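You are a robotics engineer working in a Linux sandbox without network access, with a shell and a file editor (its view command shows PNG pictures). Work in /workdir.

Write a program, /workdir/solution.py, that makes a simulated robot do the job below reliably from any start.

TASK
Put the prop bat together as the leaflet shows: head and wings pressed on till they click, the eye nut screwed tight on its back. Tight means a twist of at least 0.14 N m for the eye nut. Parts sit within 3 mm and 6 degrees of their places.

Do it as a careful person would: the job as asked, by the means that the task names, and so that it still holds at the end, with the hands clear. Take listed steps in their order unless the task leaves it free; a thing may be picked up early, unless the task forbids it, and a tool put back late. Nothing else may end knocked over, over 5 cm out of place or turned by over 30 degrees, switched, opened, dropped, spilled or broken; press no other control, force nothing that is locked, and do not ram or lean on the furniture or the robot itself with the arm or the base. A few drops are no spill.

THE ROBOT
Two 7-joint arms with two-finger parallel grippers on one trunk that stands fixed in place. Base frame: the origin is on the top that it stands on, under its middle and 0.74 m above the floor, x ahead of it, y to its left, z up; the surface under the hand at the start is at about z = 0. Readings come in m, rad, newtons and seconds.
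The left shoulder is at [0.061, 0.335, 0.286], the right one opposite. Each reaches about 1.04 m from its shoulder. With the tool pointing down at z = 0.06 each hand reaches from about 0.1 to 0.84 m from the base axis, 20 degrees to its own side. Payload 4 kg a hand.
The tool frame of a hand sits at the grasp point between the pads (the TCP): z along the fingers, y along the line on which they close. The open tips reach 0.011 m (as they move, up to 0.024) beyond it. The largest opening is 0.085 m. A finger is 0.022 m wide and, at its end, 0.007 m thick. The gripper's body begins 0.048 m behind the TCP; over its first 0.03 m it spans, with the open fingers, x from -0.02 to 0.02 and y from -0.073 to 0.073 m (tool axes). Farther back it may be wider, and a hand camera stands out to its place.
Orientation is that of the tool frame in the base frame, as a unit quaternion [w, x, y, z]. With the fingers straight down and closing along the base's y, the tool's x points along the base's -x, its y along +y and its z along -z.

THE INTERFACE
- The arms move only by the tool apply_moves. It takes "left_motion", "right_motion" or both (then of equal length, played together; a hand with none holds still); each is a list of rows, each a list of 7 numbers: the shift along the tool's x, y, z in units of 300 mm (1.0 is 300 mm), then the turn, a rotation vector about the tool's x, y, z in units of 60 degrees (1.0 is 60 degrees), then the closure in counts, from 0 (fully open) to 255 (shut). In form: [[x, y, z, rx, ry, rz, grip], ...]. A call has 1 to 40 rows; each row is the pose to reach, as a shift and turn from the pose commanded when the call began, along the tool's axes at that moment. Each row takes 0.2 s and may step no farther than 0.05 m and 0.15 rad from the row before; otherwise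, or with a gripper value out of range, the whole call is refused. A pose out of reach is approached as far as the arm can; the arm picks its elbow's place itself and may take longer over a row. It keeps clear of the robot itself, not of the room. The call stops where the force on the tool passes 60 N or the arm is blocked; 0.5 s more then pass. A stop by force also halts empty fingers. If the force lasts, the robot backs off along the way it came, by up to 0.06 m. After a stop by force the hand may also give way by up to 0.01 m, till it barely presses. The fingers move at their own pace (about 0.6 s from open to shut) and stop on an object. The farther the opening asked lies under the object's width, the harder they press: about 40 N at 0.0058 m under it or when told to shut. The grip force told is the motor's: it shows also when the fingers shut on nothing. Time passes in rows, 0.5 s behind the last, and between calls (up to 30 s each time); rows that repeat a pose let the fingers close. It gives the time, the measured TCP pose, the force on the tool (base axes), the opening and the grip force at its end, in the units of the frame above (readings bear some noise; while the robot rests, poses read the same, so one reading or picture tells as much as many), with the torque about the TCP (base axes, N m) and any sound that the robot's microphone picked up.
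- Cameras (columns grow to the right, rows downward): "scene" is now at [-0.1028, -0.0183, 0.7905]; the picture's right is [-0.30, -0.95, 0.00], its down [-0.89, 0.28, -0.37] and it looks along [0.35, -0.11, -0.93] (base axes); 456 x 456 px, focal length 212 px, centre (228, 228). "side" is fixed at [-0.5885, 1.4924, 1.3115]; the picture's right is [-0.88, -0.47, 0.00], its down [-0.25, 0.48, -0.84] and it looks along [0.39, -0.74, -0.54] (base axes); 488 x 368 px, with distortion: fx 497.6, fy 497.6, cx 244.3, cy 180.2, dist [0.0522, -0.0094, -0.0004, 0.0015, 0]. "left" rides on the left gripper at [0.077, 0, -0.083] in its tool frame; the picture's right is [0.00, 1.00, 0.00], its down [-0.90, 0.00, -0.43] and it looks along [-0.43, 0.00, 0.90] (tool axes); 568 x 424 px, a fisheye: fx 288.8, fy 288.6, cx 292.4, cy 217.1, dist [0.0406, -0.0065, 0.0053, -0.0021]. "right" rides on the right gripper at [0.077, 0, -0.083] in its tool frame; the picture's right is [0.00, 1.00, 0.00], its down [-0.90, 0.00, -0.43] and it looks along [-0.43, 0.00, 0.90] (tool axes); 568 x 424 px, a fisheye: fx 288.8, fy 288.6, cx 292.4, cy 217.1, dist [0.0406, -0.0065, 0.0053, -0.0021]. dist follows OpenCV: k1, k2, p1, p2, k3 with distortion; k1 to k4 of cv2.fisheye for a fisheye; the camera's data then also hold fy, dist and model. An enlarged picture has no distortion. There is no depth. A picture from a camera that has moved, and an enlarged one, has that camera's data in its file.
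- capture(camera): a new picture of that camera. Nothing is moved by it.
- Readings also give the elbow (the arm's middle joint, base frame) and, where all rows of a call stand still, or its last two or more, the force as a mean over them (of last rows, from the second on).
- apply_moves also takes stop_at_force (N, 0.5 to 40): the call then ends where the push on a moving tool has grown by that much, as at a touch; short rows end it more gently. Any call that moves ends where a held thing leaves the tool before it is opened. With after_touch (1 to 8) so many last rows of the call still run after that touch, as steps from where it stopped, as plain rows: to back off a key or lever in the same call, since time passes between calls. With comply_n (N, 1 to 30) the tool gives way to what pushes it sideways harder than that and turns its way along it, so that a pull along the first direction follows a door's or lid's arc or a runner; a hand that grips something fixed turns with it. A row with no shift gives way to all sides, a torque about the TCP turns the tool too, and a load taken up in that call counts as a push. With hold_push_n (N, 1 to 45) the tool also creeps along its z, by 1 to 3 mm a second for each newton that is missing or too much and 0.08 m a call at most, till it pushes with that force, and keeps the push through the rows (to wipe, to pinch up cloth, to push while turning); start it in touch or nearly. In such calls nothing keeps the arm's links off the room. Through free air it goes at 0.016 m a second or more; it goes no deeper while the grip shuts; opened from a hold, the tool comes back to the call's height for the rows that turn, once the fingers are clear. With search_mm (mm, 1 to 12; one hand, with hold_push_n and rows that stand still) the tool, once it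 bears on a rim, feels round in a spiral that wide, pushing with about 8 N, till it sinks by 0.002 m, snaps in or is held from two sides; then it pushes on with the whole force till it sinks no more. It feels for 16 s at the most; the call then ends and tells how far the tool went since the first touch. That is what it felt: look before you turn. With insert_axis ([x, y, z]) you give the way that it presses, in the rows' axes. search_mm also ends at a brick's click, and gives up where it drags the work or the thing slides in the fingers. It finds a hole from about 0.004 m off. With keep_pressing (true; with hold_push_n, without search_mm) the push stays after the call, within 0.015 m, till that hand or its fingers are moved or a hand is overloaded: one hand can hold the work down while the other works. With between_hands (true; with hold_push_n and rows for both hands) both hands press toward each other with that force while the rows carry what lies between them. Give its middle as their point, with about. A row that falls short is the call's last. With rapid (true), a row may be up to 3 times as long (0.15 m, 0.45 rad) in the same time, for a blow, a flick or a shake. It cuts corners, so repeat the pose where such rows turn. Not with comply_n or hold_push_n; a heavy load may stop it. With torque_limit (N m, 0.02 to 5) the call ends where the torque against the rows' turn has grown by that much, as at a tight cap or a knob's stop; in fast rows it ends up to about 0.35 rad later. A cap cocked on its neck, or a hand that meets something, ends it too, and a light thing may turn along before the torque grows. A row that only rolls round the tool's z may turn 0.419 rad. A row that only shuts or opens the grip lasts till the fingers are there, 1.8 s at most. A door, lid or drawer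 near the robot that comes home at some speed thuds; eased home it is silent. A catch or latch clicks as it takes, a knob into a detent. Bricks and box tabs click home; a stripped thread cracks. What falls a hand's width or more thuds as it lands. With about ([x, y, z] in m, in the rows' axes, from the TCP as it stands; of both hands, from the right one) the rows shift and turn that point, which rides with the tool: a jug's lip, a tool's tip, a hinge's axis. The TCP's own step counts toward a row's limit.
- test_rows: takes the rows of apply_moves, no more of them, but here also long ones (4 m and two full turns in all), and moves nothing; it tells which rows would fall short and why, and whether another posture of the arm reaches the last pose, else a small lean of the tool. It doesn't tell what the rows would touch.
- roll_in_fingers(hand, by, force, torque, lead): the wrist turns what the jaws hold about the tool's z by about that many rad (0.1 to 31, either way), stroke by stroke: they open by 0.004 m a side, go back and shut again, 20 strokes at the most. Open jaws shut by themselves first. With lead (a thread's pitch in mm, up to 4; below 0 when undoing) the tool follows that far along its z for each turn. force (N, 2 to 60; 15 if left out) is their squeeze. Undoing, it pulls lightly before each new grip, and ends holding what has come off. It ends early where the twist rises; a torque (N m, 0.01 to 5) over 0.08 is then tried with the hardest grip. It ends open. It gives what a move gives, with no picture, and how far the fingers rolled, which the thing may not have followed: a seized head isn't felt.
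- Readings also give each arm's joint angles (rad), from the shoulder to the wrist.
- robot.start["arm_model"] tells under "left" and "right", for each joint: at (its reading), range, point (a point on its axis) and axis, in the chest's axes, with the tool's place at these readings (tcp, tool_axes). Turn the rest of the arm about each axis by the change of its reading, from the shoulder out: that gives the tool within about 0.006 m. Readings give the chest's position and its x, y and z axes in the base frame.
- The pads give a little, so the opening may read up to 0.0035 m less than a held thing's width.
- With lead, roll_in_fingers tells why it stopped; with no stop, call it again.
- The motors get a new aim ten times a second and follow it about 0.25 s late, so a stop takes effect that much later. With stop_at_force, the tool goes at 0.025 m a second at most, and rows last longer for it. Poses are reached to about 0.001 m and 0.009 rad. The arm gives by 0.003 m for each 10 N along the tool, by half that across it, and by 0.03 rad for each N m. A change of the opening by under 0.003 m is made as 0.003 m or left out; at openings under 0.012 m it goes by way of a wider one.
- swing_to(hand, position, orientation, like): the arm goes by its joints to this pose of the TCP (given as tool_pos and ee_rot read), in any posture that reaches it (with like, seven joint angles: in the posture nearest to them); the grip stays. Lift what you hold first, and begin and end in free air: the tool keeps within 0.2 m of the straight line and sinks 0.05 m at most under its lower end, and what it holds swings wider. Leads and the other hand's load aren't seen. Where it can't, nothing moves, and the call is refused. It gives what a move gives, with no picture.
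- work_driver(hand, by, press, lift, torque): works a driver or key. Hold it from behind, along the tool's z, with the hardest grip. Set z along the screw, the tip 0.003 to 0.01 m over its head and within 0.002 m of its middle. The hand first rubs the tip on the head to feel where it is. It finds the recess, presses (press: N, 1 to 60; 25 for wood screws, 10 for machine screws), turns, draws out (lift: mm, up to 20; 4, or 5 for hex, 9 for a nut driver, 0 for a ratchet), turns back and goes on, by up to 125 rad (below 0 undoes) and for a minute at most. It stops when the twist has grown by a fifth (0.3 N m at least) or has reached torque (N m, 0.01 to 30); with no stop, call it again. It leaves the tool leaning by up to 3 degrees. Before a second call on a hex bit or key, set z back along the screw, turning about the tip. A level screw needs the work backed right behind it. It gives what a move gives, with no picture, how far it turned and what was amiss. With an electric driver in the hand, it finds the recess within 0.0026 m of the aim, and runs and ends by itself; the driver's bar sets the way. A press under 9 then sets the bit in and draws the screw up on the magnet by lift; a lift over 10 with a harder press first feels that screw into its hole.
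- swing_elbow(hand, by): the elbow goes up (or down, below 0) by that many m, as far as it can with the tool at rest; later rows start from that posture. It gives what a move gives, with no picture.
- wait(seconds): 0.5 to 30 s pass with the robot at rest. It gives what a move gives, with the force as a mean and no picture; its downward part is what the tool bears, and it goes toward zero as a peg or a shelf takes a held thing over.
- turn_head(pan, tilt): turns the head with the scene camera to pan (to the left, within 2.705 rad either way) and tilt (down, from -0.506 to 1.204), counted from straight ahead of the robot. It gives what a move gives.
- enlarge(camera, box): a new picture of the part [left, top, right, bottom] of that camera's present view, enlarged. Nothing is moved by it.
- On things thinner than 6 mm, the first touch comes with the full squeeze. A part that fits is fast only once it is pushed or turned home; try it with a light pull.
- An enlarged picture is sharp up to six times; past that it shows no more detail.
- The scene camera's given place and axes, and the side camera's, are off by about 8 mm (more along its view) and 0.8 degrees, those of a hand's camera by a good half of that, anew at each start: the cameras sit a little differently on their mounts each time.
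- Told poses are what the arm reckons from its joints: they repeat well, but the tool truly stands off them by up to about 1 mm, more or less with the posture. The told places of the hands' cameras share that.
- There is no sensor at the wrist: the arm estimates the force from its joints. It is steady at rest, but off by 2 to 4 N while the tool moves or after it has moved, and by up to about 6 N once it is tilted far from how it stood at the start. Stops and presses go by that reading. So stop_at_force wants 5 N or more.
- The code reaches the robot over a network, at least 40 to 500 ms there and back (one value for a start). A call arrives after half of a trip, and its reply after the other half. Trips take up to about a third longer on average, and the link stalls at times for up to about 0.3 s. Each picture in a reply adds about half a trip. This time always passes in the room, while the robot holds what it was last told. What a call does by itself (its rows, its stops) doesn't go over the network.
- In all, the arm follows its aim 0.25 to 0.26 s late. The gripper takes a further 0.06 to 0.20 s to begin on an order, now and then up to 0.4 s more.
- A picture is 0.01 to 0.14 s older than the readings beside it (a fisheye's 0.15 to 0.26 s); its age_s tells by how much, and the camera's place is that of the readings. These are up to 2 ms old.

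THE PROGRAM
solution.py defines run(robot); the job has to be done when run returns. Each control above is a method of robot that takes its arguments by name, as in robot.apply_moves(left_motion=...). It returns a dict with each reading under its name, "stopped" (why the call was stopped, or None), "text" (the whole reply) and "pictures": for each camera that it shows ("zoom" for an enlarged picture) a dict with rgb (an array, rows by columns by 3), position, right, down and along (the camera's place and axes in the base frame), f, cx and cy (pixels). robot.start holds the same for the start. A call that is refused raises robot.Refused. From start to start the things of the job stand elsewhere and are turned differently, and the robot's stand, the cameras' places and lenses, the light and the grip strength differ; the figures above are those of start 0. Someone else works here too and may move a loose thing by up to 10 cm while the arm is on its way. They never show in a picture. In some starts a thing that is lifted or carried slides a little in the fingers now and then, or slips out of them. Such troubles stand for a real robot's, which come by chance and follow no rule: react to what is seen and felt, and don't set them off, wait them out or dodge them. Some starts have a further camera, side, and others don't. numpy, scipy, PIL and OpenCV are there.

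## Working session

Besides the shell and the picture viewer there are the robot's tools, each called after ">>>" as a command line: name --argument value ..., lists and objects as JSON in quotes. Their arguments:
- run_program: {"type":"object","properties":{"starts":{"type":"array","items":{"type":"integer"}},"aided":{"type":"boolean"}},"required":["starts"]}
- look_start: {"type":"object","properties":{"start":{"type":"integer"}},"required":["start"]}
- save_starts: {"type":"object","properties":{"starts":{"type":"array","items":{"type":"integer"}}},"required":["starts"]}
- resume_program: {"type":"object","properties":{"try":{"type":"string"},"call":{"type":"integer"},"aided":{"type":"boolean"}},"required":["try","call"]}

Start 0 reads:
time_s: 0.0
left_tool_pos: [0.4523, 0.0822, 0.2714]
left_ee_rot: [0.0, 0.0, 1.0, 0.0]
left_force: [0.0, 0.0, 0.0]
left_torque: [0.0, 0.0, 0.0]
left_finger_gap: 0.0852
left_gripper_force: 0.1
left_joint angles: [0.244, 0.447, -0.485, 1.457, 0.211, 1.29, 2.395]
left_elbow: [0.2351, 0.2928, 0.6671]
right_tool_pos: [0.4539, -0.2992, 0.3386]
right_ee_rot: [0.0, 0.0, 1.0, 0.0]
right_force: [0.0, 0.0, 0.0]
right_torque: [0.0, 0.0, 0.0]
right_finger_gap: 0.0852
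right_gripper_force: 0.1
right_joint angles: [-0.791, 0.565, -1.459, 1.499, 0.56, 1.571, 2.492]
right_elbow: [0.207, -0.494, 0.645]
chest position: [-0.0001, -0.0001, 0.2858]
chest axes: [[1.0, 0.0004, 0.0], [-0.0004, 1.0, 0.0], [0.0, 0.0, 1.0]]
head pan, tilt: [-0.309, 1.196]
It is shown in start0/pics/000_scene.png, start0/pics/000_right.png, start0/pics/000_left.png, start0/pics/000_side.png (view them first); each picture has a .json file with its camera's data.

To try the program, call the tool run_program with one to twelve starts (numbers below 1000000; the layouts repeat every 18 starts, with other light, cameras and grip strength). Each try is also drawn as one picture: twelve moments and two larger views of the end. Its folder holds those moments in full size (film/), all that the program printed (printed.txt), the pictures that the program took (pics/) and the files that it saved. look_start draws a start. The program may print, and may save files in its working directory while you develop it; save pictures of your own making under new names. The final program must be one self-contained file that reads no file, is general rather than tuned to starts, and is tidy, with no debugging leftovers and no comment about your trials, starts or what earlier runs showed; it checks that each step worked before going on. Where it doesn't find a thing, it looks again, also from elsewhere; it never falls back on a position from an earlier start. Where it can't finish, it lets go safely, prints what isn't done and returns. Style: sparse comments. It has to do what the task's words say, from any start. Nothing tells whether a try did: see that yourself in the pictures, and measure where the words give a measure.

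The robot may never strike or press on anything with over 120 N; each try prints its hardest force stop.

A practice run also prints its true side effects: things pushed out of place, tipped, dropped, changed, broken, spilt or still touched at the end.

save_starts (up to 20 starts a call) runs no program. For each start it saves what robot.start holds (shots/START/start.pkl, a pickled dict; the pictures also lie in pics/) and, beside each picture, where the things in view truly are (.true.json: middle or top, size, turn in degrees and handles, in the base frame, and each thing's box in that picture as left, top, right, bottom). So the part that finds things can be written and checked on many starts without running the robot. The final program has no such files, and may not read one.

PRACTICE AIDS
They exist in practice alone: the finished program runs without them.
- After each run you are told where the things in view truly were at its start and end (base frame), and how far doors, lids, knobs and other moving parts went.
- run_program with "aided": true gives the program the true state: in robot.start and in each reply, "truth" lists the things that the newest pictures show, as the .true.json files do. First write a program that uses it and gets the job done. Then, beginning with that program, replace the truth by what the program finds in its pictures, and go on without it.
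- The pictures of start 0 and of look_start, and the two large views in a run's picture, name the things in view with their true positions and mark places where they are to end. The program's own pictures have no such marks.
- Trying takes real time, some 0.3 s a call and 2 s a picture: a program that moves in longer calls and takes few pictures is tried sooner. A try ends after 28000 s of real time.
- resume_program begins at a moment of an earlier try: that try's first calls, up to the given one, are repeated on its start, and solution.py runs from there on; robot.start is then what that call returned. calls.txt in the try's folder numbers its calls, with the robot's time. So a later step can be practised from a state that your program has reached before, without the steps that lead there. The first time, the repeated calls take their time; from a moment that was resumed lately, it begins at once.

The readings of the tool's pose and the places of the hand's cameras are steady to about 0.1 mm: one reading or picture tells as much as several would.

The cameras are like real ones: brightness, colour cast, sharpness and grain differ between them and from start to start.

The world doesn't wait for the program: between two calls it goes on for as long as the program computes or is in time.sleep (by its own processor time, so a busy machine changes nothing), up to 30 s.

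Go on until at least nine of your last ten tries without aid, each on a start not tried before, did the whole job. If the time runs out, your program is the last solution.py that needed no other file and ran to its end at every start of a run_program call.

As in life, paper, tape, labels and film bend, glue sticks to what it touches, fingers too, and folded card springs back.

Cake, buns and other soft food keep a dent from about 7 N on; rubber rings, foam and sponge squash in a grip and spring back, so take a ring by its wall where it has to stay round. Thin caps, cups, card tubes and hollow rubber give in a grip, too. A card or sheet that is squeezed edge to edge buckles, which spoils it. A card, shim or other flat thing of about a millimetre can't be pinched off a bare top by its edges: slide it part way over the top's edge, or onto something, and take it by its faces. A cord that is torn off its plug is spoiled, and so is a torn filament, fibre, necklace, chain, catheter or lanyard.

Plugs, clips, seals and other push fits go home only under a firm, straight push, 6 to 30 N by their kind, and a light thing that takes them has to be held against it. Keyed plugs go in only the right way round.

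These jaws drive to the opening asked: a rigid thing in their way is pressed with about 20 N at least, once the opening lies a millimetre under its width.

```bash
cd /workdir; ls -laR . | head -50; for f in start0/pics/*.json; do echo $f; cat $f; echo; done; nproc; free -g; python3 -c "import cv2, scipy, numpy, sys; print(cv2.__version__, scipy.__version__, numpy.__version__, sys.version)"
```

```text
.:
total 16
drwxr-xr-x  4 agent agent 4096 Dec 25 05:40 .
drwxr-xr-x 22 root  root  4096 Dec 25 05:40 ..
drwxr-xr-x  2 agent agent 4096 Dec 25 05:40 pics
drwxr-xr-x  3 agent agent 4096 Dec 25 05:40 start0

./pics:
total 8
drwxr-xr-x 2 agent agent 4096 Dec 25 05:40 .
drwxr-xr-x 4 agent agent 4096 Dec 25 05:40 ..

./start0:
total 12
drwxr-xr-x 3 agent agent 4096 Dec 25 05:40 .
drwxr-xr-x 4 agent agent 4096 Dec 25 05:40 ..
drwxr-xr-x 2 agent agent 4096 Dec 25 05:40 pics

./start0/pics:
total 1204
drwxr-xr-x 2 agent agent   4096 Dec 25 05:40 .
drwxr-xr-x 3 agent agent   4096 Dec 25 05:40 ..
-rw-r--r-- 1 agent agent    272 Jan  1  1970 000_left.json
-rw-r--r-- 1 agent agent 300938 Jan  1  1970 000_left.png
-rw-r--r-- 1 agent agent    274 Jan  1  1970 000_right.json
-rw-r--r-- 1 agent agent 325827 Jan  1  1970 000_right.png
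-rw-r--r-- 1 agent agent    199 Jan  1  1970 000_scene.json
-rw-r--r-- 1 agent agent 332700 Jan  1  1970 000_scene.png
-rw-r--r-- 1 agent agent    277 Jan  1  1970 000_side.json
-rw-r--r-- 1 agent agent 241046 Jan  1  1970 000_side.png
start0/pics/000_left.json
{"position": [0.3768, 0.0821, 0.3545], "right": [-0.0009, 1.0, 0.0008], "down": [0.9022, 0.0005, 0.4314], "along": [0.4314, 0.0012, -0.9022], "f": 288.8, "cx": 292.4, "cy": 217.1, "fy": 288.6, "dist": [0.0406, -0.0065, 0.0053, -0.0021], "model": "fisheye", "age_s": 0.186}
start0/pics/000_right.json
{"position": [0.3777, -0.2988, 0.4218], "right": [-0.0001, 1.0, 0.0011], "down": [0.9023, -0.0004, 0.4313], "along": [0.4313, 0.0011, -0.9023], "f": 288.8, "cx": 292.4, "cy": 217.1, "fy": 288.6, "dist": [0.0406, -0.0065, 0.0053, -0.0021], "model": "fisheye", "age_s": 0.155}
start0/pics/000_scene.json
{"position": [-0.1028, -0.0183, 0.7905], "right": [-0.3031, -0.953, 0.0], "down": [-0.8866, 0.282, -0.3666], "along": [0.3494, -0.1111, -0.9304], "f": 212.4, "cx": 228.0, "cy": 228.0, "age_s": 0.029}
start0/pics/000_side.json
{"position": [-0.5885, 1.4924, 1.3115], "right": [-0.8838, -0.4679, 0.0], "down": [-0.2517, 0.4755, -0.8429], "along": [0.3944, -0.745, -0.538], "f": 497.6, "cx": 244.3, "cy": 180.2, "fy": 497.6, "dist": [0.0522, -0.0094, -0.0004, 0.0015, 0], "model": "radial", "age_s": 0.077}
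2
               total        used        free      shared  buff/cache   available
Mem:               3           0           3           0           0           3
Swap:              0           0           0
4.12.0 1.16.1 2.3.5 3.13.15 (main, Aug  5 2026, 12:25:43) [GCC 15.3.0]
```

View /workdir/start0/pics/000_scene.png

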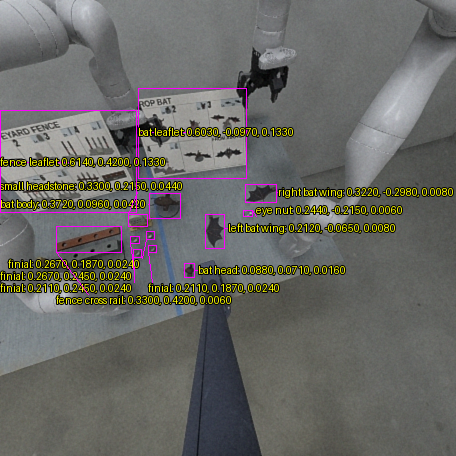

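View /workdir/start0/pics/000_right.png

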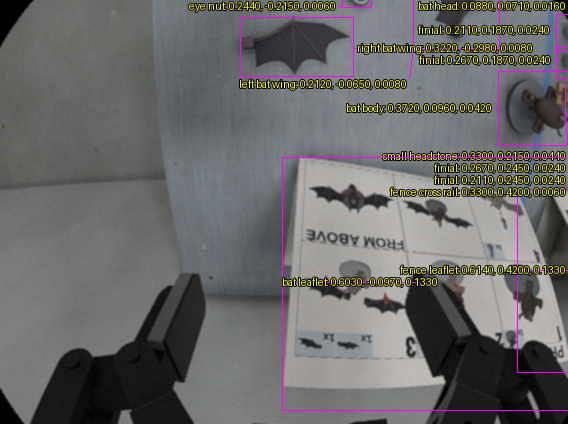

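View /workdir/start0/pics/000_left.png

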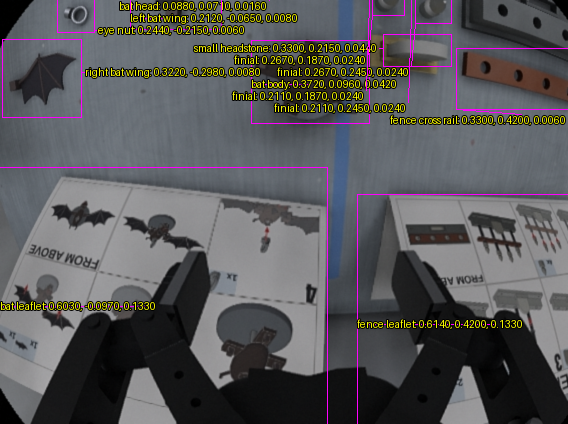

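View /workdir/start0/pics/000_side.png

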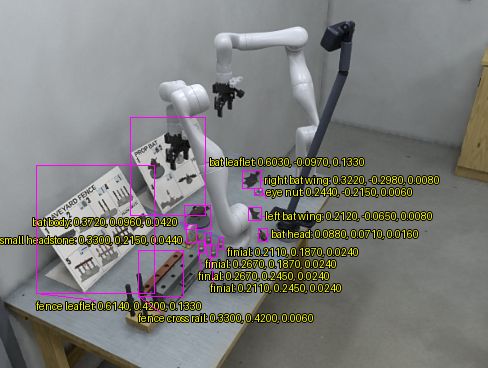

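>>> save_starts --starts '[0,1,2,3,4,5,6,7,8,9,10,11,12,13,14,15,16,17]'

```text
shots/0: start.pkl, pics/000_scene.true.json, pics/000_right.true.json, pics/000_left.true.json, pics/000_side.true.json
shots/1: start.pkl, pics/000_scene.true.json, pics/000_right.true.json, pics/000_left.true.json, pics/000_side.true.json
shots/2: start.pkl, pics/000_scene.true.json, pics/000_right.true.json, pics/000_left.true.json, pics/000_side.true.json
shots/3: start.pkl, pics/000_scene.true.json, pics/000_right.true.json, pics/000_left.true.json, pics/000_side.true.json
shots/4: start.pkl, pics/000_scene.true.json, pics/000_right.true.json, pics/000_left.true.json, pics/000_side.true.json
shots/5: start.pkl, pics/000_scene.true.json, pics/000_right.true.json, pics/000_left.true.json, pics/000_side.true.json
shots/6: start.pkl, pics/000_scene.true.json, pics/000_right.true.json, pics/000_left.true.json, pics/000_side.true.json
shots/7: start.pkl, pics/000_scene.true.json, pics/000_right.true.json, pics/000_left.true.json, pics/000_side.true.json
shots/8: start.pkl, pics/000_scene.true.json, pics/000_right.true.json, pics/000_left.true.json, pics/000_side.true.json
shots/9: start.pkl, pics/000_scene.true.json, pics/000_right.true.json, pics/000_left.true.json, pics/000_side.true.json
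shots/10: start.pkl, pics/000_scene.true.json, pics/000_right.true.json, pics/000_left.true.json, pics/000_side.true.json
shots/11: start.pkl, pics/000_scene.true.json, pics/000_right.true.json, pics/000_left.true.json, pics/000_side.true.json
shots/12: start.pkl, pics/000_scene.true.json, pics/000_right.true.json, pics/000_left.true.json, pics/000_side.true.json
shots/13: start.pkl, pics/000_scene.true.json, pics/000_right.true.json, pics/000_left.true.json, pics/000_side.true.json
shots/14: start.pkl, pics/000_scene.true.json, pics/000_right.true.json, pics/000_left.true.json, pics/000_side.true.json
shots/15: start.pkl, pics/000_scene.true.json, pics/000_right.true.json, pics/000_left.true.json, pics/000_side.true.json
shots/16: start.pkl, pics/000_scene.true.json, pics/000_right.true.json, pics/000_left.true.json, pics/000_side.true.json
shots/17: start.pkl, pics/000_scene.true.json, pics/000_right.true.json, pics/000_left.true.json, pics/000_side.true.json
```

```bash
cd /workdir; ls -R shots/0; cat shots/0/pics/000_scene.true.json; echo; python3 -c "
import pickle
d=pickle.load(open('shots/0/start.pkl','rb'))
for k,v in d.items():
    if k=='pictures':
        for c,p in v.items(): print(c,{a:(b if a!='rgb' else b.shape) for a,b in p.items()})
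    else: print(k,':',v)
"
```

```text
shots/0:
pics
start.pkl

shots/0/pics:
000_left.json
000_left.png
000_left.true.json
000_right.json
000_right.png
000_right.true.json
000_scene.json
000_scene.png
000_scene.true.json
000_side.json
000_side.png
000_side.true.json
{"time_s": 0.0, "things": [{"name": "bat body", "centre": [0.372, 0.096, 0.042], "size": [0.119, 0.096, 0.083], "yaw": -109.0, "tilt": 0, "foot_top_z": [0.0, 0.083], "box": [149, 193, 180, 218]}, {"name": "bat head", "centre": [0.088, 0.071, 0.016], "size": [0.036, 0.035, 0.05], "yaw": 66.0, "tilt": 71, "foot_top_z": [-0.009, 0.041], "box": [184, 263, 194, 277]}, {"name": "left bat wing", "centre": [0.212, -0.065, 0.008], "size": [0.079, 0.143, 0.016], "yaw": 85.0, "tilt": 0, "foot_top_z": [0.0, 0.016], "box": [205, 214, 224, 248]}, {"name": "right bat wing", "centre": [0.322, -0.298, 0.008], "size": [0.079, 0.143, 0.016], "yaw": 179.0, "tilt": 0, "foot_top_z": [0.0, 0.016], "box": [245, 184, 276, 202]}, {"name": "eye nut", "centre": [0.244, -0.215, 0.006], "size": [0.031, 0.017, 0.037], "yaw": 155.0, "tilt": 102, "foot_top_z": [-0.006, 0.018], "box": [243, 210, 252, 216]}, {"name": "small headstone", "centre": [0.33, 0.215, 0.044], "size": [0.056, 0.014, 0.076], "yaw": -90.0, "tilt": 0, "foot_top_z": [0.006, 0.082], "box": [128, 214, 147, 226]}, {"name": "bat leaflet", "centre": [0.603, -0.097, 0.133], "size": [0.42, 0.193, 0.265], "yaw": -98.0, "tilt": 0, "foot_top_z": [0.0, 0.265], "box": [138, 88, 246, 178]}, {"name": "finial", "centre": [0.267, 0.187, 0.024], "size": [0.023, 0.023, 0.048], "yaw": 90.0, "tilt": 0, "foot_top_z": [0.0, 0.048], "box": [146, 231, 154, 239]}, {"name": "finial", "centre": [0.267, 0.245, 0.024], "size": [0.023, 0.023, 0.048], "yaw": 90.0, "tilt": 0, "foot_top_z": [0.0, 0.048],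 "box": [130, 236, 139, 243]}, {"name": "finial", "centre": [0.211, 0.187, 0.024], "size": [0.023, 0.023, 0.048], "yaw": 90.0, "tilt": 0, "foot_top_z": [0.0, 0.048], "box": [148, 245, 156, 252]}, {"name": "finial", "centre": [0.211, 0.245, 0.024], "size": [0.023, 0.023, 0.048], "yaw": 90.0, "tilt": 0, "foot_top_z": [0.0, 0.048], "box": [133, 249, 141, 257]}, {"name": "fence leaflet", "centre": [0.614, 0.42, 0.133], "size": [0.42, 0.193, 0.265], "yaw": -90.0, "tilt": 0, "foot_top_z": [0.0, 0.265], "box": [0, 110, 136, 212]}, {"name": "fence cross rail", "centre": [0.33, 0.42, 0.006], "size": [0.24, 0.032, 0.012], "yaw": -90.0, "tilt": 0, "foot_top_z": [0.0, 0.012], "box": [56, 226, 121, 252]}]}
stopped : None
text : time_s: 0.0
left_tool_pos: [0.4523, 0.0822, 0.2714]
left_ee_rot: [0.0, 0.0, 1.0, 0.0]
left_force: [0.0, 0.0, 0.0]
left_torque: [0.0, 0.0, 0.0]
left_finger_gap: 0.0852
left_gripper_force: 0.1
left_joint angles: [0.244, 0.447, -0.485, 1.457, 0.211, 1.29, 2.395]
left_elbow: [0.2351, 0.2928, 0.6671]
right_tool_pos: [0.4539, -0.2992, 0.3386]
right_ee_rot: [0.0, 0.0, 1.0, 0.0]
right_force: [0.0, 0.0, 0.0]
right_torque: [0.0, 0.0, 0.0]
right_finger_gap: 0.0852
right_gripper_force: 0.1
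right_joint angles: [-0.791, 0.565, -1.459, 1.499, 0.56, 1.571, 2.492]
right_elbow: [0.207, -0.494, 0.645]
chest position: [-0.0001, -0.0001, 0.2858]
chest axes: [[1.0, 0.0004, 0.0], [-0.0004, 1.0, 0.0], [0.0, 0.0, 1.0]]
head pan, tilt: [-0.309, 1.196]
time_s : 0.0
left_tool_pos : [0.4523, 0.0822, 0.2714]
left_ee_rot : [0.0, 0.0, 1.0, 0.0]
left_force : [0.0, 0.0, 0.0]
left_torque : [0.0, 0.0, 0.0]
left_finger_gap : 0.0852
left_gripper_force : 0.1
left_joint angles : [0.244, 0.447, -0.485, 1.457, 0.211, 1.29, 2.395]
left_elbow : [0.2351, 0.2928, 0.6671]
right_tool_pos : [0.4539, -0.2992, 0.3386]
right_ee_rot : [0.0, 0.0, 1.0, 0.0]
right_force : [0.0, 0.0, 0.0]
right_torque : [0.0, 0.0, 0.0]
right_finger_gap : 0.0852
right_gripper_force : 0.1
right_joint angles : [-0.791, 0.565, -1.459, 1.499, 0.56, 1.571, 2.492]
right_elbow : [0.207, -0.494, 0.645]
chest position : [-0.0001, -0.0001, 0.2858]
chest axes : [[1.0, 0.0004, 0.0], [-0.0004, 1.0, 0.0], [0.0, 0.0, 1.0]]
head pan, tilt : [-0.309, 1.196]
scene {'position': array([-0.1028, -0.0183,  0.7905]), 'right': array([-0.3031, -0.953 ,  0.    ]), 'down': array([-0.8866,  0.282 , -0.3666]), 'along': array([ 0.3494, -0.1111, -0.9304]), 'f': 212.4, 'cx': 228.0, 'cy': 228.0, 'age_s': 0.029, 'rgb': (456, 456, 3)}
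right {'position': array([ 0.3777, -0.2988,  0.4218]), 'right': array([-1.0e-04,  1.0e+00,  1.1e-03]), 'down': array([ 9.023e-01, -4.000e-04,  4.313e-01]), 'along': array([ 0.4313,  0.0011, -0.9023]), 'f': 288.8, 'cx': 292.4, 'cy': 217.1, 'fy': 288.6, 'dist': array([ 0.0406, -0.0065,  0.0053, -0.0021]), 'model': 'fisheye', 'age_s': 0.155, 'rgb': (424, 568, 3)}
left {'position': array([0.3768, 0.0821, 0.3545]), 'right': array([-9.e-04,  1.e+00,  8.e-04]), 'down': array([9.022e-01, 5.000e-04, 4.314e-01]), 'along': array([ 0.4314,  0.0012, -0.9022]), 'f': 288.8, 'cx': 292.4, 'cy': 217.1, 'fy': 288.6, 'dist': array([ 0.0406, -0.0065,  0.0053, -0.0021]), 'model': 'fisheye', 'age_s': 0.186, 'rgb': (424, 568, 3)}
side {'position': array([-0.5885,  1.4924,  1.3115]), 'right': array([-0.8838, -0.4679,  0.    ]), 'down': array([-0.2517,  0.4755, -0.8429]), 'along': array([ 0.3944, -0.745 , -0.538 ]), 'f': 497.6, 'cx': 244.3, 'cy': 180.2, 'fy': 497.6, 'dist': array([ 0.0522, -0.0094, -0.0004,  0.0015,  0.    ]), 'model': 'radial', 'age_s': 0.077, 'rgb': (368, 488, 3)}
arm_model : {'left': {'at': [0.24435, 0.44611, -0.48503, 1.45718, 0.21084, 1.2898, 2.39389], 'range': [[-3.05433, 3.05433], [-2.19911, 2.19911], [-3.05433, 3.05433], [0.03491, 2.53073], [-3.05433, 3.05433], [-2.04204, 2.04204], [-3.05433, 3.05433]], 'point': [[0.06, 0.33, -0.1283], [0.0613, 0.3352, 0.0], [0.1509, 0.3194, 0.1898], [0.2351, 0.2927, 0.3809], [0.378, 0.1517, 0.3244], [0.4525, 0.0824, 0.2951], [0.4524, 0.0822, 0.1276]], 'axis': [[0.0, 0.0, -1.0], [0.2419, 0.9703, 0.0], [0.4187, -0.1044, 0.9021], [0.6221, 0.7566, -0.2012], [0.7048, -0.6531, -0.277], [0.6797, 0.7335, -0.0001], [0.0002, -0.0003, -1.0]], 'slides': [False, False, False, False, False, False, False], 'tcp': [0.4525, 0.0822, -0.0144], 'tool_axes':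 [[-1.0, -0.0004, -0.0002], [-0.0004, 1.0, -0.0003], [0.0002, -0.0003, -1.0]]}, 'right': {'at': [-0.79011, 0.56496, -1.45997, 1.50011, 0.56112, 1.57115, 2.49181], 'range': [[-3.05433, 3.05433], [-2.19911, 2.19911], [-3.05433, 3.05433], [0.03491, 2.53073], [-3.05433, 3.05433], [-2.04204, 2.04204], [-3.05433, 3.05433]], 'point': [[0.06, -0.33, -0.1283], [0.0562, -0.3338, 0.0], [0.1309, -0.4183, 0.1777], [0.2069, -0.494, 0.3588], [0.3697, -0.3637, 0.3623], [0.454, -0.2995, 0.3624], [0.4539, -0.2994, 0.1949]], 'axis': [[0.0, 0.0, 1.0], [0.7104, 0.7038, 0.0], [-0.3768, 0.3804, -0.8446], [-0.5121, 0.6742, 0.5322], [-0.7965, -0.6046, -0.0006], [-0.6046, 0.7965, 0.0001], [-0.0001, -0.0001, 1.0]], 'slides': [False, False, False, False, False, False, False], 'tcp': [0.4539, -0.2993, 0.0529], 'tool_axes': [[-1.0, 0.0005, -0.0001], [0.0005, 1.0, 0.0002], [0.0001, 0.0001, -1.0]]}}
```

```bash
cd /workdir; cat > /tmp/l.py <<'E'
import pickle, json, glob, cv2, numpy as np
for s in range(18):
    d=pickle.load(open(f'shots/{s}/start.pkl','rb'))
    th={}
    for f in glob.glob(f'shots/{s}/pics/*.true.json'):
        for t in json.load(open(f))['things']:
            th.setdefault(t['name'],t)
    print('---',s, 'L',d['left_tool_pos'],d['left_ee_rot'],'R',d['right_tool_pos'],d['right_ee_rot'],d['head pan, tilt'],list(d['pictures']), d['chest position'], {c:(round(p['f'],1),p['rgb'].shape[:2],p.get('model')) for c,p in d['pictures'].items()})
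    for n,t in th.items():
        if n=='finial': continue
        print('   ',n,t['centre'],t['size'],t['yaw'],t['tilt'],t['foot_top_z'])
ims=[cv2.resize(pickle.load(open(f'shots/{s}/start.pkl','rb'))['pictures']['scene']['rgb'],(456,456))[:,:,::-1] for s in range(18)]
cv2.imwrite('/tmp/sc1.png',np.vstack([np.hstack(ims[i*3:i*3+3]) for i in range(3)]))
cv2.imwrite('/tmp/sc2.png',np.vstack([np.hstack(ims[9+i*3:9+i*3+3]) for i in range(3)]))
E
python3 /tmp/l.py
```

```text
--- 0 L [0.4523, 0.0822, 0.2714] [0.0, 0.0, 1.0, 0.0] R [0.4539, -0.2992, 0.3386] [0.0, 0.0, 1.0, 0.0] [-0.309, 1.196] ['scene', 'right', 'left', 'side'] [-0.0001, -0.0001, 0.2858] {'scene': (212.4, (456, 456), None), 'right': (288.8, (424, 568), 'fisheye'), 'left': (288.8, (424, 568), 'fisheye'), 'side': (497.6, (368, 488), 'radial')}
    bat body [0.372, 0.096, 0.042] [0.119, 0.096, 0.083] -109.0 0 [0.0, 0.083]
    bat head [0.088, 0.071, 0.016] [0.036, 0.035, 0.05] 66.0 71 [-0.009, 0.041]
    left bat wing [0.212, -0.065, 0.008] [0.079, 0.143, 0.016] 85.0 0 [0.0, 0.016]
    right bat wing [0.322, -0.298, 0.008] [0.079, 0.143, 0.016] 179.0 0 [0.0, 0.016]
    eye nut [0.244, -0.215, 0.006] [0.031, 0.017, 0.037] 155.0 102 [-0.006, 0.018]
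    small headstone [0.33, 0.215, 0.044] [0.056, 0.014, 0.076] -90.0 0 [0.006, 0.082]
    bat leaflet [0.603, -0.097, 0.133] [0.42, 0.193, 0.265] -98.0 0 [0.0, 0.265]
    fence leaflet [0.614, 0.42, 0.133] [0.42, 0.193, 0.265] -90.0 0 [0.0, 0.265]
    fence cross rail [0.33, 0.42, 0.006] [0.24, 0.032, 0.012] -90.0 0 [0.0, 0.012]
--- 1 L [0.4565, 0.0559, 0.37] [0.0, 0.0, 1.0, 0.0] R [0.4161, -0.3504, 0.3339] [0.001, 0.001, 1.0, 0.0] [-0.288, 1.201] ['scene', 'right', 'left', 'side'] [0.0, -0.0, 0.286] {'scene': (188.3, (456, 456), None), 'right': (288.8, (424, 568), 'fisheye'), 'left': (288.8, (424, 568), 'fisheye'), 'side': (497.6, (368, 488), 'radial')}
    bat body [0.272, 0.119, 0.042] [0.119, 0.096, 0.083] 90.0 0 [0.0, 0.083]
    bat head [0.348, -0.105, 0.016] [0.036, 0.035, 0.05] 25.0 71 [-0.009, 0.041]
    left bat wing [0.191, -0.168, 0.008] [0.079, 0.143, 0.016] 129.0 0 [0.0, 0.016]
    right bat wing [0.361, -0.257, 0.008] [0.079, 0.143, 0.016] 91.0 0 [0.0, 0.016]
    eye nut [0.425, -0.127, 0.006] [0.031, 0.017, 0.037] -87.0 102 [-0.006, 0.018]
    bat leaflet [0.605, 0.06, 0.133] [0.42, 0.193, 0.265] -89.0 0 [0.0, 0.265]
    small headstone [0.33, 0.315, 0.044] [0.056, 0.014, 0.076] -90.0 0 [0.006, 0.082]
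--- 2 L [0.458, -0.0422, 0.3633] [0.0, 0.0, 1.0, 0.0] R [0.4342, -0.6139, 0.2972] [0.0, -0.002, 1.0, 0.0] [-0.527, 1.19] ['scene', 'right', 'left', 'side'] [0.0001, 0.0, 0.2857] {'scene': (171.8, (456, 456), None), 'right': (288.8, (424, 568), 'fisheye'), 'left': (288.8, (424, 568), 'fisheye'), 'side': (407.0, (368, 488), 'radial')}
    bat body [0.15, -0.225, 0.042] [0.119, 0.096, 0.083] -1.0 0 [0.0, 0.083]
    bat head [0.323, -0.244, 0.016] [0.036, 0.035, 0.05] -115.0 71 [-0.009, 0.041]
    left bat wing [0.176, -0.455, 0.008] [0.079, 0.143, 0.016] -134.0 0 [0.0, 0.016]
    right bat wing [0.29, -0.072, 0.008] [0.079, 0.143, 0.016] 164.0 0 [0.0, 0.016]
    eye nut [0.31, -0.425, 0.006] [0.031, 0.017, 0.037] 90.0 102 [-0.006, 0.018]
    bat leaflet [0.554, -0.225, 0.133] [0.42, 0.193, 0.265] -84.0 0 [0.0, 0.265]
    small headstone [0.33, 0.115, 0.044] [0.056, 0.014, 0.076] -90.0 0 [0.006, 0.082]
--- 3 L [0.4546, 0.0719, 0.3678] [0.0, 0.0, 1.0, -0.001] R [0.4517, -0.3022, 0.3114] [0.001, 0.0, 1.0, 0.0] [-0.068, 1.07] ['scene', 'right', 'left', 'side'] [0.0, 0.0001, 0.2859] {'scene': (229.2, (456, 456), None), 'right': (288.8, (424, 568), 'fisheye'), 'left': (288.8, (424, 568), 'fisheye'), 'side': (497.6, (368, 488), 'radial')}
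    bat body [0.233, -0.095, 0.042] [0.119, 0.096, 0.083] -126.0 0 [0.0, 0.083]
    bat head [0.171, 0.217, 0.016] [0.036, 0.035, 0.05] -60.0 71 [-0.009, 0.041]
    left bat wing [0.268, -0.287, 0.008] [0.079, 0.143, 0.016] 166.0 0 [0.0, 0.016]
    right bat wing [0.366, 0.088, 0.008] [0.079, 0.143, 0.016] 136.0 0 [0.0, 0.016]
    eye nut [0.415, -0.087, 0.006] [0.031, 0.017, 0.037] 87.0 102 [-0.006, 0.018]
    bat leaflet [0.596, -0.071, 0.133] [0.42, 0.193, 0.265] -86.0 0 [0.0, 0.265]
    small headstone [0.33, 0.315, 0.044] [0.056, 0.014, 0.076] -90.0 0 [0.006, 0.082]
--- 4 L [0.4558, -0.0567, 0.37] [0.0, 0.0, 1.0, 0.0] R [0.5035, -0.483, 0.3234] [0.0, 0.0, 1.0, 0.0] [-0.185, 1.126] ['scene', 'right', 'left', 'side'] [-0.0001, 0.0001, 0.2858] {'scene': (212.4, (456, 456), None), 'right': (288.8, (424, 568), 'fisheye'), 'left': (288.8, (424, 568), 'fisheye'), 'side': (497.6, (368, 488), 'radial')}
    bat body [0.428, -0.182, 0.042] [0.119, 0.096, 0.083] -72.0 0 [0.0, 0.083]
    bat head [0.363, -0.019, 0.016] [0.036, 0.035, 0.05] 10.0 71 [-0.009, 0.041]
    left bat wing [0.229, -0.154, 0.008] [0.079, 0.143, 0.016] 23.0 0 [0.0, 0.016]
    right bat wing [0.1, 0.052, 0.008] [0.079, 0.143, 0.016] 178.0 0 [0.0, 0.016]
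    eye nut [0.21, -0.336, 0.006] [0.031, 0.017, 0.037] -116.0 102 [-0.006, 0.018]
    bat leaflet [0.617, 0.007, 0.133] [0.42, 0.193, 0.265] -91.0 0 [0.0, 0.265]
--- 5 L [0.4568, 0.0532, 0.3702] [0.0, -0.001, 1.0, 0.0] R [0.3957, -0.3733, 0.2866] [0.001, 0.001, 1.0, 0.0] [-0.141, 1.082] ['scene', 'right', 'left', 'side'] [0.0001, 0.0, 0.2859] {'scene': (182.3, (456, 456), None), 'right': (288.8, (424, 568), 'fisheye'), 'left': (288.8, (424, 568), 'fisheye'), 'side': (497.6, (368, 488), 'radial')}
    bat body [0.393, -0.239, 0.042] [0.119, 0.096, 0.083] -21.0 0 [0.0, 0.083]
    bat head [0.245, 0.061, 0.016] [0.036, 0.035, 0.05] 92.0 71 [-0.009, 0.041]
    left bat wing [0.133, -0.138, 0.008] [0.079, 0.143, 0.016] 108.0 0 [0.0, 0.016]
    right bat wing [0.123, 0.114, 0.008] [0.079, 0.143, 0.016] 2.0 0 [0.0, 0.016]
    eye nut [0.404, -0.044, 0.006] [0.031, 0.017, 0.037] -89.0 102 [-0.006, 0.018]
    bat leaflet [0.597, -0.042, 0.133] [0.42, 0.193, 0.265] -91.0 0 [0.0, 0.265]
    small headstone [0.33, 0.315, 0.044] [0.056, 0.014, 0.076] -90.0 0 [0.006, 0.082]
--- 6 L [0.5368, -0.0854, 0.2738] [0.0, -0.001, 1.0, 0.0] R [0.3725, -0.5026, 0.3351] [0.0, -0.001, 1.0, 0.0] [-0.764, 0.981] ['scene', 'right', 'left', 'side'] [-0.0001, -0.0001, 0.2857] {'scene': (177.1, (456, 456), None), 'right': (288.8, (424, 568), 'fisheye'), 'left': (288.8, (424, 568), 'fisheye'), 'side': (444.0, (368, 488), 'radial')}
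    bat body [0.203, -0.557, 0.042] [0.119, 0.096, 0.083] -119.0 0 [0.0, 0.083]
    bat head [0.341, -0.53, 0.016] [0.036, 0.035, 0.05] 75.0 71 [-0.009, 0.041]
    left bat wing [0.106, -0.717, 0.008] [0.079, 0.143, 0.016] 112.0 0 [0.0, 0.016]
    right bat wing [0.198, -0.333, 0.008] [0.079, 0.143, 0.016] -158.0 0 [0.0, 0.016]
    eye nut [0.373, -0.668, 0.006] [0.031, 0.017, 0.037] -26.0 102 [-0.006, 0.018]
    fence leaflet [0.614, 0.02, 0.133] [0.42, 0.193, 0.265] -90.0 0 [0.0, 0.265]
    small headstone [0.33, -0.185, 0.044] [0.056, 0.014, 0.076] -90.0 0 [0.006, 0.082]
    bat leaflet [0.596, -0.521, 0.133] [0.42, 0.193, 0.265] -89.0 0 [0.0, 0.265]
    fence cross rail [0.33, 0.02, 0.006] [0.24, 0.032, 0.012] -90.0 0 [0.0, 0.012]
    tall picket [0.278, 0.197, 0.089] [0.025, 0.025, 0.165] -90.0 0 [0.006, 0.171]
--- 7 L [0.4101, 0.2077, 0.3005] [0.0, 0.0, 1.0, 0.0] R [0.4371, -0.1432, 0.3495] [0.0, 0.0, 1.0, 0.001] [0.023, 1.115] ['scene', 'right', 'left', 'side'] [0.0001, -0.0, 0.2858] {'scene': (172.7, (456, 456), None), 'right': (288.8, (424, 568), 'fisheye'), 'left': (288.8, (424, 568), 'fisheye'), 'side': (466.4, (368, 488), 'radial')}
    bat body [0.351, -0.086, 0.042] [0.119, 0.096, 0.083] -83.0 0 [0.0, 0.083]
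    bat head [0.372, 0.059, 0.016] [0.036, 0.035, 0.05] 174.0 71 [-0.009, 0.041]
    left bat wing [0.186, -0.155, 0.008] [0.079, 0.143, 0.016] -180.0 0 [0.0, 0.016]
    right bat wing [0.348, 0.193, 0.008] [0.079, 0.143, 0.016] 92.0 0 [0.0, 0.016]
    eye nut [0.301, 0.077, 0.006] [0.031, 0.017, 0.037] 175.0 102 [-0.006, 0.018]
    small headstone [0.33, 0.315, 0.044] [0.056, 0.014, 0.076] -90.0 0 [0.006, 0.082]
    bat leaflet [0.578, 0.067, 0.133] [0.42, 0.193, 0.265] -87.0 0 [0.0, 0.265]
    fence leaflet [0.613, 0.52, 0.133] [0.42, 0.193, 0.265] -90.0 0 [0.0, 0.265]
    fence cross rail [0.33, 0.52, 0.006] [0.24, 0.032, 0.012] -90.0 0 [0.0, 0.012]
--- 8 L [0.4596, -0.0169, 0.3696] [0.0, -0.001, 1.0, 0.0] R [0.3645, -0.5191, 0.3531] [-0.001, 0.0, 1.0, 0.0] [-0.197, 1.0] ['scene', 'right', 'left', 'side'] [-0.0002, 0.0, 0.2858] {'scene': (176.2, (456, 456), None), 'right': (288.8, (424, 568), 'fisheye'), 'left': (288.8, (424, 568), 'fisheye'), 'side': (497.6, (368, 488), 'radial')}
    bat body [0.103, -0.185, 0.042] [0.119, 0.096, 0.083] 136.0 0 [0.0, 0.083]
    bat head [0.295, -0.099, 0.016] [0.036, 0.035, 0.05] 20.0 71 [-0.009, 0.041]
    left bat wing [0.293, -0.266, 0.008] [0.079, 0.143, 0.016] -116.0 0 [0.0, 0.016]
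    right bat wing [0.287, 0.018, 0.008] [0.079, 0.143, 0.016] -131.0 0 [0.0, 0.016]
    eye nut [0.219, -0.114, 0.006] [0.031, 0.017, 0.037] 77.0 102 [-0.006, 0.018]
    bat leaflet [0.593, -0.122, 0.133] [0.42, 0.193, 0.265] -95.0 0 [0.0, 0.265]
    small headstone [0.33, 0.215, 0.044] [0.056, 0.014, 0.076] -90.0 0 [0.006, 0.082]
--- 9 L [0.4542, 0.0725, 0.3659] [0.001, -0.001, 1.0, -0.001] R [0.4697, -0.274, 0.2755] [0.001, 0.0, 1.0, 0.0] [-0.272, 0.935] ['scene', 'right', 'left', 'side'] [0.0, -0.0001, 0.2858] {'scene': (170.4, (456, 456), None), 'right': (288.8, (424, 568), 'fisheye'), 'left': (288.8, (424, 568), 'fisheye'), 'side': (497.6, (368, 488), 'radial')}
    bat body [0.277, 0.16, 0.042] [0.119, 0.096, 0.083] 34.0 0 [0.0, 0.083]
    bat head [0.358, -0.043, 0.016] [0.036, 0.035, 0.05] -77.0 71 [-0.009, 0.041]
    left bat wing [0.163, -0.174, 0.008] [0.079, 0.143, 0.016] -178.0 0 [0.0, 0.016]
    right bat wing [0.415, -0.159, 0.008] [0.079, 0.143, 0.016] 1.0 0 [0.0, 0.016]
    eye nut [0.289, -0.273, 0.006] [0.031, 0.017, 0.037] -6.0 102 [-0.006, 0.018]
    bat leaflet [0.626, -0.155, 0.133] [0.42, 0.193, 0.265] -91.0 0 [0.0, 0.265]
    small headstone [0.33, 0.315, 0.044] [0.056, 0.014, 0.076] -90.0 0 [0.006, 0.082]
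--- 10 L [0.4408, 0.1327, 0.3213] [0.0, -0.001, 1.0, 0.0] R [0.409, -0.2103, 0.3668] [0.0, 0.0, 1.0, 0.001] [-0.433, 1.126] ['scene', 'right', 'left', 'side'] [0.0, -0.0, 0.286] {'scene': (231.4, (456, 456), None), 'right': (288.8, (424, 568), 'fisheye'), 'left': (288.8, (424, 568), 'fisheye'), 'side': (497.6, (368, 488), 'radial')}
    bat body [0.188, 0.023, 0.042] [0.119, 0.096, 0.083] -11.0 0 [0.0, 0.083]
    bat head [0.302, 0.044, 0.016] [0.036, 0.035, 0.05] 169.0 71 [-0.009, 0.041]
    left bat wing [0.165, -0.14, 0.008] [0.079, 0.143, 0.016] -145.0 0 [0.0, 0.016]
    right bat wing [0.395, -0.138, 0.008] [0.079, 0.143, 0.016] 95.0 0 [0.0, 0.016]
    eye nut [0.399, 0.002, 0.006] [0.031, 0.017, 0.037] -163.0 102 [-0.006, 0.018]
    bat leaflet [0.598, -0.07, 0.133] [0.42, 0.193, 0.265] -89.0 0 [0.0, 0.265]
    small headstone [0.33, 0.315, 0.044] [0.056, 0.014, 0.076] -90.0 0 [0.006, 0.082]
--- 11 L [0.4552, 0.0591, 0.3697] [-0.001, -0.001, 1.0, 0.0] R [0.47, -0.3523, 0.3039] [0.001, -0.001, 1.0, 0.0] [-0.086, 1.124] ['scene', 'right', 'left', 'side'] [0.0, 0.0001, 0.2858] {'scene': (205.9, (456, 456), None), 'right': (288.8, (424, 568), 'fisheye'), 'left': (288.8, (424, 568), 'fisheye'), 'side': (497.4, (368, 488), 'radial')}
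    bat body [0.323, 0.11, 0.042] [0.119, 0.096, 0.083] 158.0 0 [0.0, 0.083]
    bat head [0.188, -0.031, 0.016] [0.036, 0.035, 0.05] -84.0 71 [-0.009, 0.041]
    left bat wing [0.424, -0.277, 0.008] [0.079, 0.143, 0.016] 28.0 0 [0.0, 0.016]
    right bat wing [0.188, -0.196, 0.008] [0.079, 0.143, 0.016] 52.0 0 [0.0, 0.016]
    eye nut [0.285, -0.032, 0.006] [0.031, 0.017, 0.037] -148.0 102 [-0.006, 0.018]
    bat leaflet [0.615, 0.061, 0.133] [0.42, 0.193, 0.265] -93.0 0 [0.0, 0.265]
    small headstone [0.33, 0.315, 0.044] [0.056, 0.014, 0.076] -90.0 0 [0.006, 0.082]
--- 12 L [0.4361, 0.1461, 0.3375] [0.0, -0.001, 1.0, 0.0] R [0.4738, -0.2664, 0.3126] [0.0, 0.0, 1.0, 0.0] [0.061, 1.08] ['scene', 'right', 'left', 'side'] [-0.0, 0.0001, 0.2856] {'scene': (215.2, (456, 456), None), 'right': (288.8, (424, 568), 'fisheye'), 'left': (288.8, (424, 568), 'fisheye'), 'side': (479.5, (368, 488), 'radial')}
    bat body [0.383, -0.009, 0.042] [0.119, 0.096, 0.083] -91.0 0 [0.0, 0.083]
    bat head [0.276, 0.037, 0.016] [0.036, 0.035, 0.05] 110.0 71 [-0.009, 0.041]
    left bat wing [0.123, -0.186, 0.008] [0.079, 0.143, 0.016] 40.0 0 [0.0, 0.016]
    right bat wing [0.22, 0.174, 0.008] [0.079, 0.143, 0.016] -61.0 0 [0.0, 0.016]
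    eye nut [0.419, -0.221, 0.006] [0.031, 0.017, 0.037] -157.0 102 [-0.006, 0.018]
    bat leaflet [0.563, 0.006, 0.133] [0.42, 0.193, 0.265] -89.0 0 [0.0, 0.265]
    small headstone [0.33, 0.315, 0.044] [0.056, 0.014, 0.076] -90.0 0 [0.006, 0.082]
--- 13 L [0.4483, 0.1026, 0.2649] [0.0, -0.001, 1.0, 0.0] R [0.4606, -0.2897, 0.3179] [0.002, 0.001, 1.0, -0.001] [-0.103, 0.99] ['scene', 'right', 'left', 'side'] [0.0001, 0.0, 0.2859] {'scene': (176.7, (456, 456), None), 'right': (288.8, (424, 568), 'fisheye'), 'left': (288.8, (424, 568), 'fisheye'), 'side': (433.4, (368, 488), 'radial')}
    bat body [0.378, -0.144, 0.042] [0.119, 0.096, 0.083] -117.0 0 [0.0, 0.083]
    bat head [0.341, 0.234, 0.016] [0.036, 0.035, 0.05] 19.0 71 [-0.009, 0.041]
    left bat wing [0.195, -0.065, 0.008] [0.079, 0.143, 0.016] -4.0 0 [0.0, 0.016]
    right bat wing [0.343, 0.096, 0.008] [0.079, 0.143, 0.016] -167.0 0 [0.0, 0.016]
    eye nut [0.163, -0.273, 0.006] [0.031, 0.017, 0.037] -132.0 102 [-0.006, 0.018]
    bat leaflet [0.607, 0.05, 0.133] [0.42, 0.193, 0.265] -91.0 0 [0.0, 0.265]
    small headstone [0.33, 0.315, 0.044] [0.056, 0.014, 0.076] -90.0 0 [0.006, 0.082]
--- 14 L [0.4519, 0.3029, 0.3191] [0.001, -0.001, 1.0, 0.0] R [0.3646, -0.0915, 0.3387] [0.0, 0.0, 1.0, 0.0] [-0.302, 1.201] ['scene', 'right', 'left', 'side'] [-0.0002, 0.0, 0.2859] {'scene': (174.9, (456, 456), None), 'right': (288.8, (424, 568), 'fisheye'), 'left': (288.8, (424, 568), 'fisheye'), 'side': (459.1, (368, 488), 'radial')}
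    bat body [0.171, 0.148, 0.042] [0.119, 0.096, 0.083] 174.0 0 [0.0, 0.083]
    bat head [0.375, 0.145, 0.016] [0.036, 0.035, 0.05] -93.0 71 [-0.009, 0.041]
    left bat wing [0.086, -0.189, 0.008] [0.079, 0.143, 0.016] -174.0 0 [0.0, 0.016]
    right bat wing [0.412, 0.008, 0.008] [0.079, 0.143, 0.016] 50.0 0 [0.0, 0.016]
    eye nut [0.132, -0.013, 0.006] [0.031, 0.017, 0.037] -120.0 102 [-0.006, 0.018]
    small headstone [0.33, 0.265, 0.044] [0.056, 0.014, 0.076] -90.0 0 [0.006, 0.082]
    fence leaflet [0.614, 0.47, 0.133] [0.42, 0.193, 0.265] -90.0 0 [0.0, 0.265]
    bat leaflet [0.624, -0.066, 0.133] [0.42, 0.193, 0.265] -92.0 0 [0.0, 0.265]
    fence cross rail [0.33, 0.47, 0.006] [0.24, 0.032, 0.012] -90.0 0 [0.0, 0.012]
    tall picket [0.278, 0.647, 0.089] [0.025, 0.025, 0.165] -90.0 0 [0.006, 0.171]
--- 15 L [0.457, 0.0529, 0.3703] [0.0, 0.0, 1.0, 0.0] R [0.3595, -0.2861, 0.3537] [0.0, -0.001, 1.0, 0.001] [-0.18, 1.166] ['scene', 'right', 'left', 'side'] [-0.0001, -0.0, 0.2858] {'scene': (236.3, (456, 456), None), 'right': (288.8, (424, 568), 'fisheye'), 'left': (288.8, (424, 568), 'fisheye'), 'side': (356.5, (368, 488), 'radial')}
    bat body [0.244, -0.166, 0.042] [0.119, 0.096, 0.083] 175.0 0 [0.0, 0.083]
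    bat head [0.257, 0.097, 0.016] [0.036, 0.035, 0.05] 101.0 71 [-0.009, 0.041]
    left bat wing [0.293, -0.002, 0.008] [0.079, 0.143, 0.016] -85.0 0 [0.0, 0.016]
    right bat wing [0.126, 0.152, 0.008] [0.079, 0.143, 0.016] -131.0 0 [0.0, 0.016]
    eye nut [0.326, -0.283, 0.006] [0.031, 0.017, 0.037] 35.0 102 [-0.006, 0.018]
    bat leaflet [0.571, -0.157, 0.133] [0.42, 0.193, 0.265] -105.0 0 [0.0, 0.265]
    small headstone [0.33, 0.315, 0.044] [0.056, 0.014, 0.076] -90.0 0 [0.006, 0.082]
--- 16 L [0.4374, 0.142, 0.3326] [0.0, 0.0, 1.0, 0.0] R [0.4292, -0.1628, 0.3169] [0.0, -0.001, 1.0, 0.0] [-0.113, 1.059] ['scene', 'right', 'left', 'side'] [0.0, -0.0002, 0.2857] {'scene': (217.6, (456, 456), None), 'right': (288.8, (424, 568), 'fisheye'), 'left': (288.8, (424, 568), 'fisheye'), 'side': (427.3, (368, 488), 'radial')}
    bat body [0.165, -0.004, 0.042] [0.119, 0.096, 0.083] -101.0 0 [0.0, 0.083]
    bat head [0.25, 0.148, 0.016] [0.036, 0.035, 0.05] 48.0 71 [-0.009, 0.041]
    left bat wing [0.401, -0.14, 0.008] [0.079, 0.143, 0.016] -2.0 0 [0.0, 0.016]
    right bat wing [0.125, 0.193, 0.008] [0.079, 0.143, 0.016] -9.0 0 [0.0, 0.016]
    eye nut [0.2, -0.256, 0.006] [0.031, 0.017, 0.037] -86.0 102 [-0.006, 0.018]
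    bat leaflet [0.618, -0.071, 0.133] [0.42, 0.193, 0.265] -89.0 0 [0.0, 0.265]
    small headstone [0.33, 0.315, 0.044] [0.056, 0.014, 0.076] -90.0 0 [0.006, 0.082]
--- 17 L [0.5407, 0.0574, 0.3001] [0.0, -0.001, 1.0, 0.0] R [0.5421, -0.4899, 0.2689] [0.0, -0.001, 1.0, 0.0] [-0.464, 1.159] ['scene', 'right', 'left', 'side'] [-0.0, -0.0002, 0.2859] {'scene': (187.9, (456, 456), None), 'right': (288.8, (424, 568), 'fisheye'), 'left': (288.8, (424, 568), 'fisheye'), 'side': (472.8, (368, 488), 'radial')}
    bat body [0.237, -0.123, 0.042] [0.119, 0.096, 0.083] -178.0 0 [0.0, 0.083]
    bat head [0.346, 0.085, 0.016] [0.036, 0.035, 0.05] -48.0 71 [-0.009, 0.041]
    left bat wing [0.241, -0.312, 0.008] [0.079, 0.143, 0.016] -105.0 0 [0.0, 0.016]
    right bat wing [0.224, 0.053, 0.008] [0.079, 0.143, 0.016] 166.0 0 [0.0, 0.016]
    eye nut [0.357, -0.111, 0.006] [0.031, 0.017, 0.037] -133.0 102 [-0.006, 0.018]
    bat leaflet [0.566, -0.03, 0.133] [0.42, 0.193, 0.265] -93.0 0 [0.0, 0.265]
    small headstone [0.28, 0.215, 0.044] [0.056, 0.014, 0.076] -90.0 0 [0.006, 0.082]
    fence leaflet [0.564, 0.42, 0.133] [0.42, 0.193, 0.265] -90.0 0 [0.0, 0.265]
```

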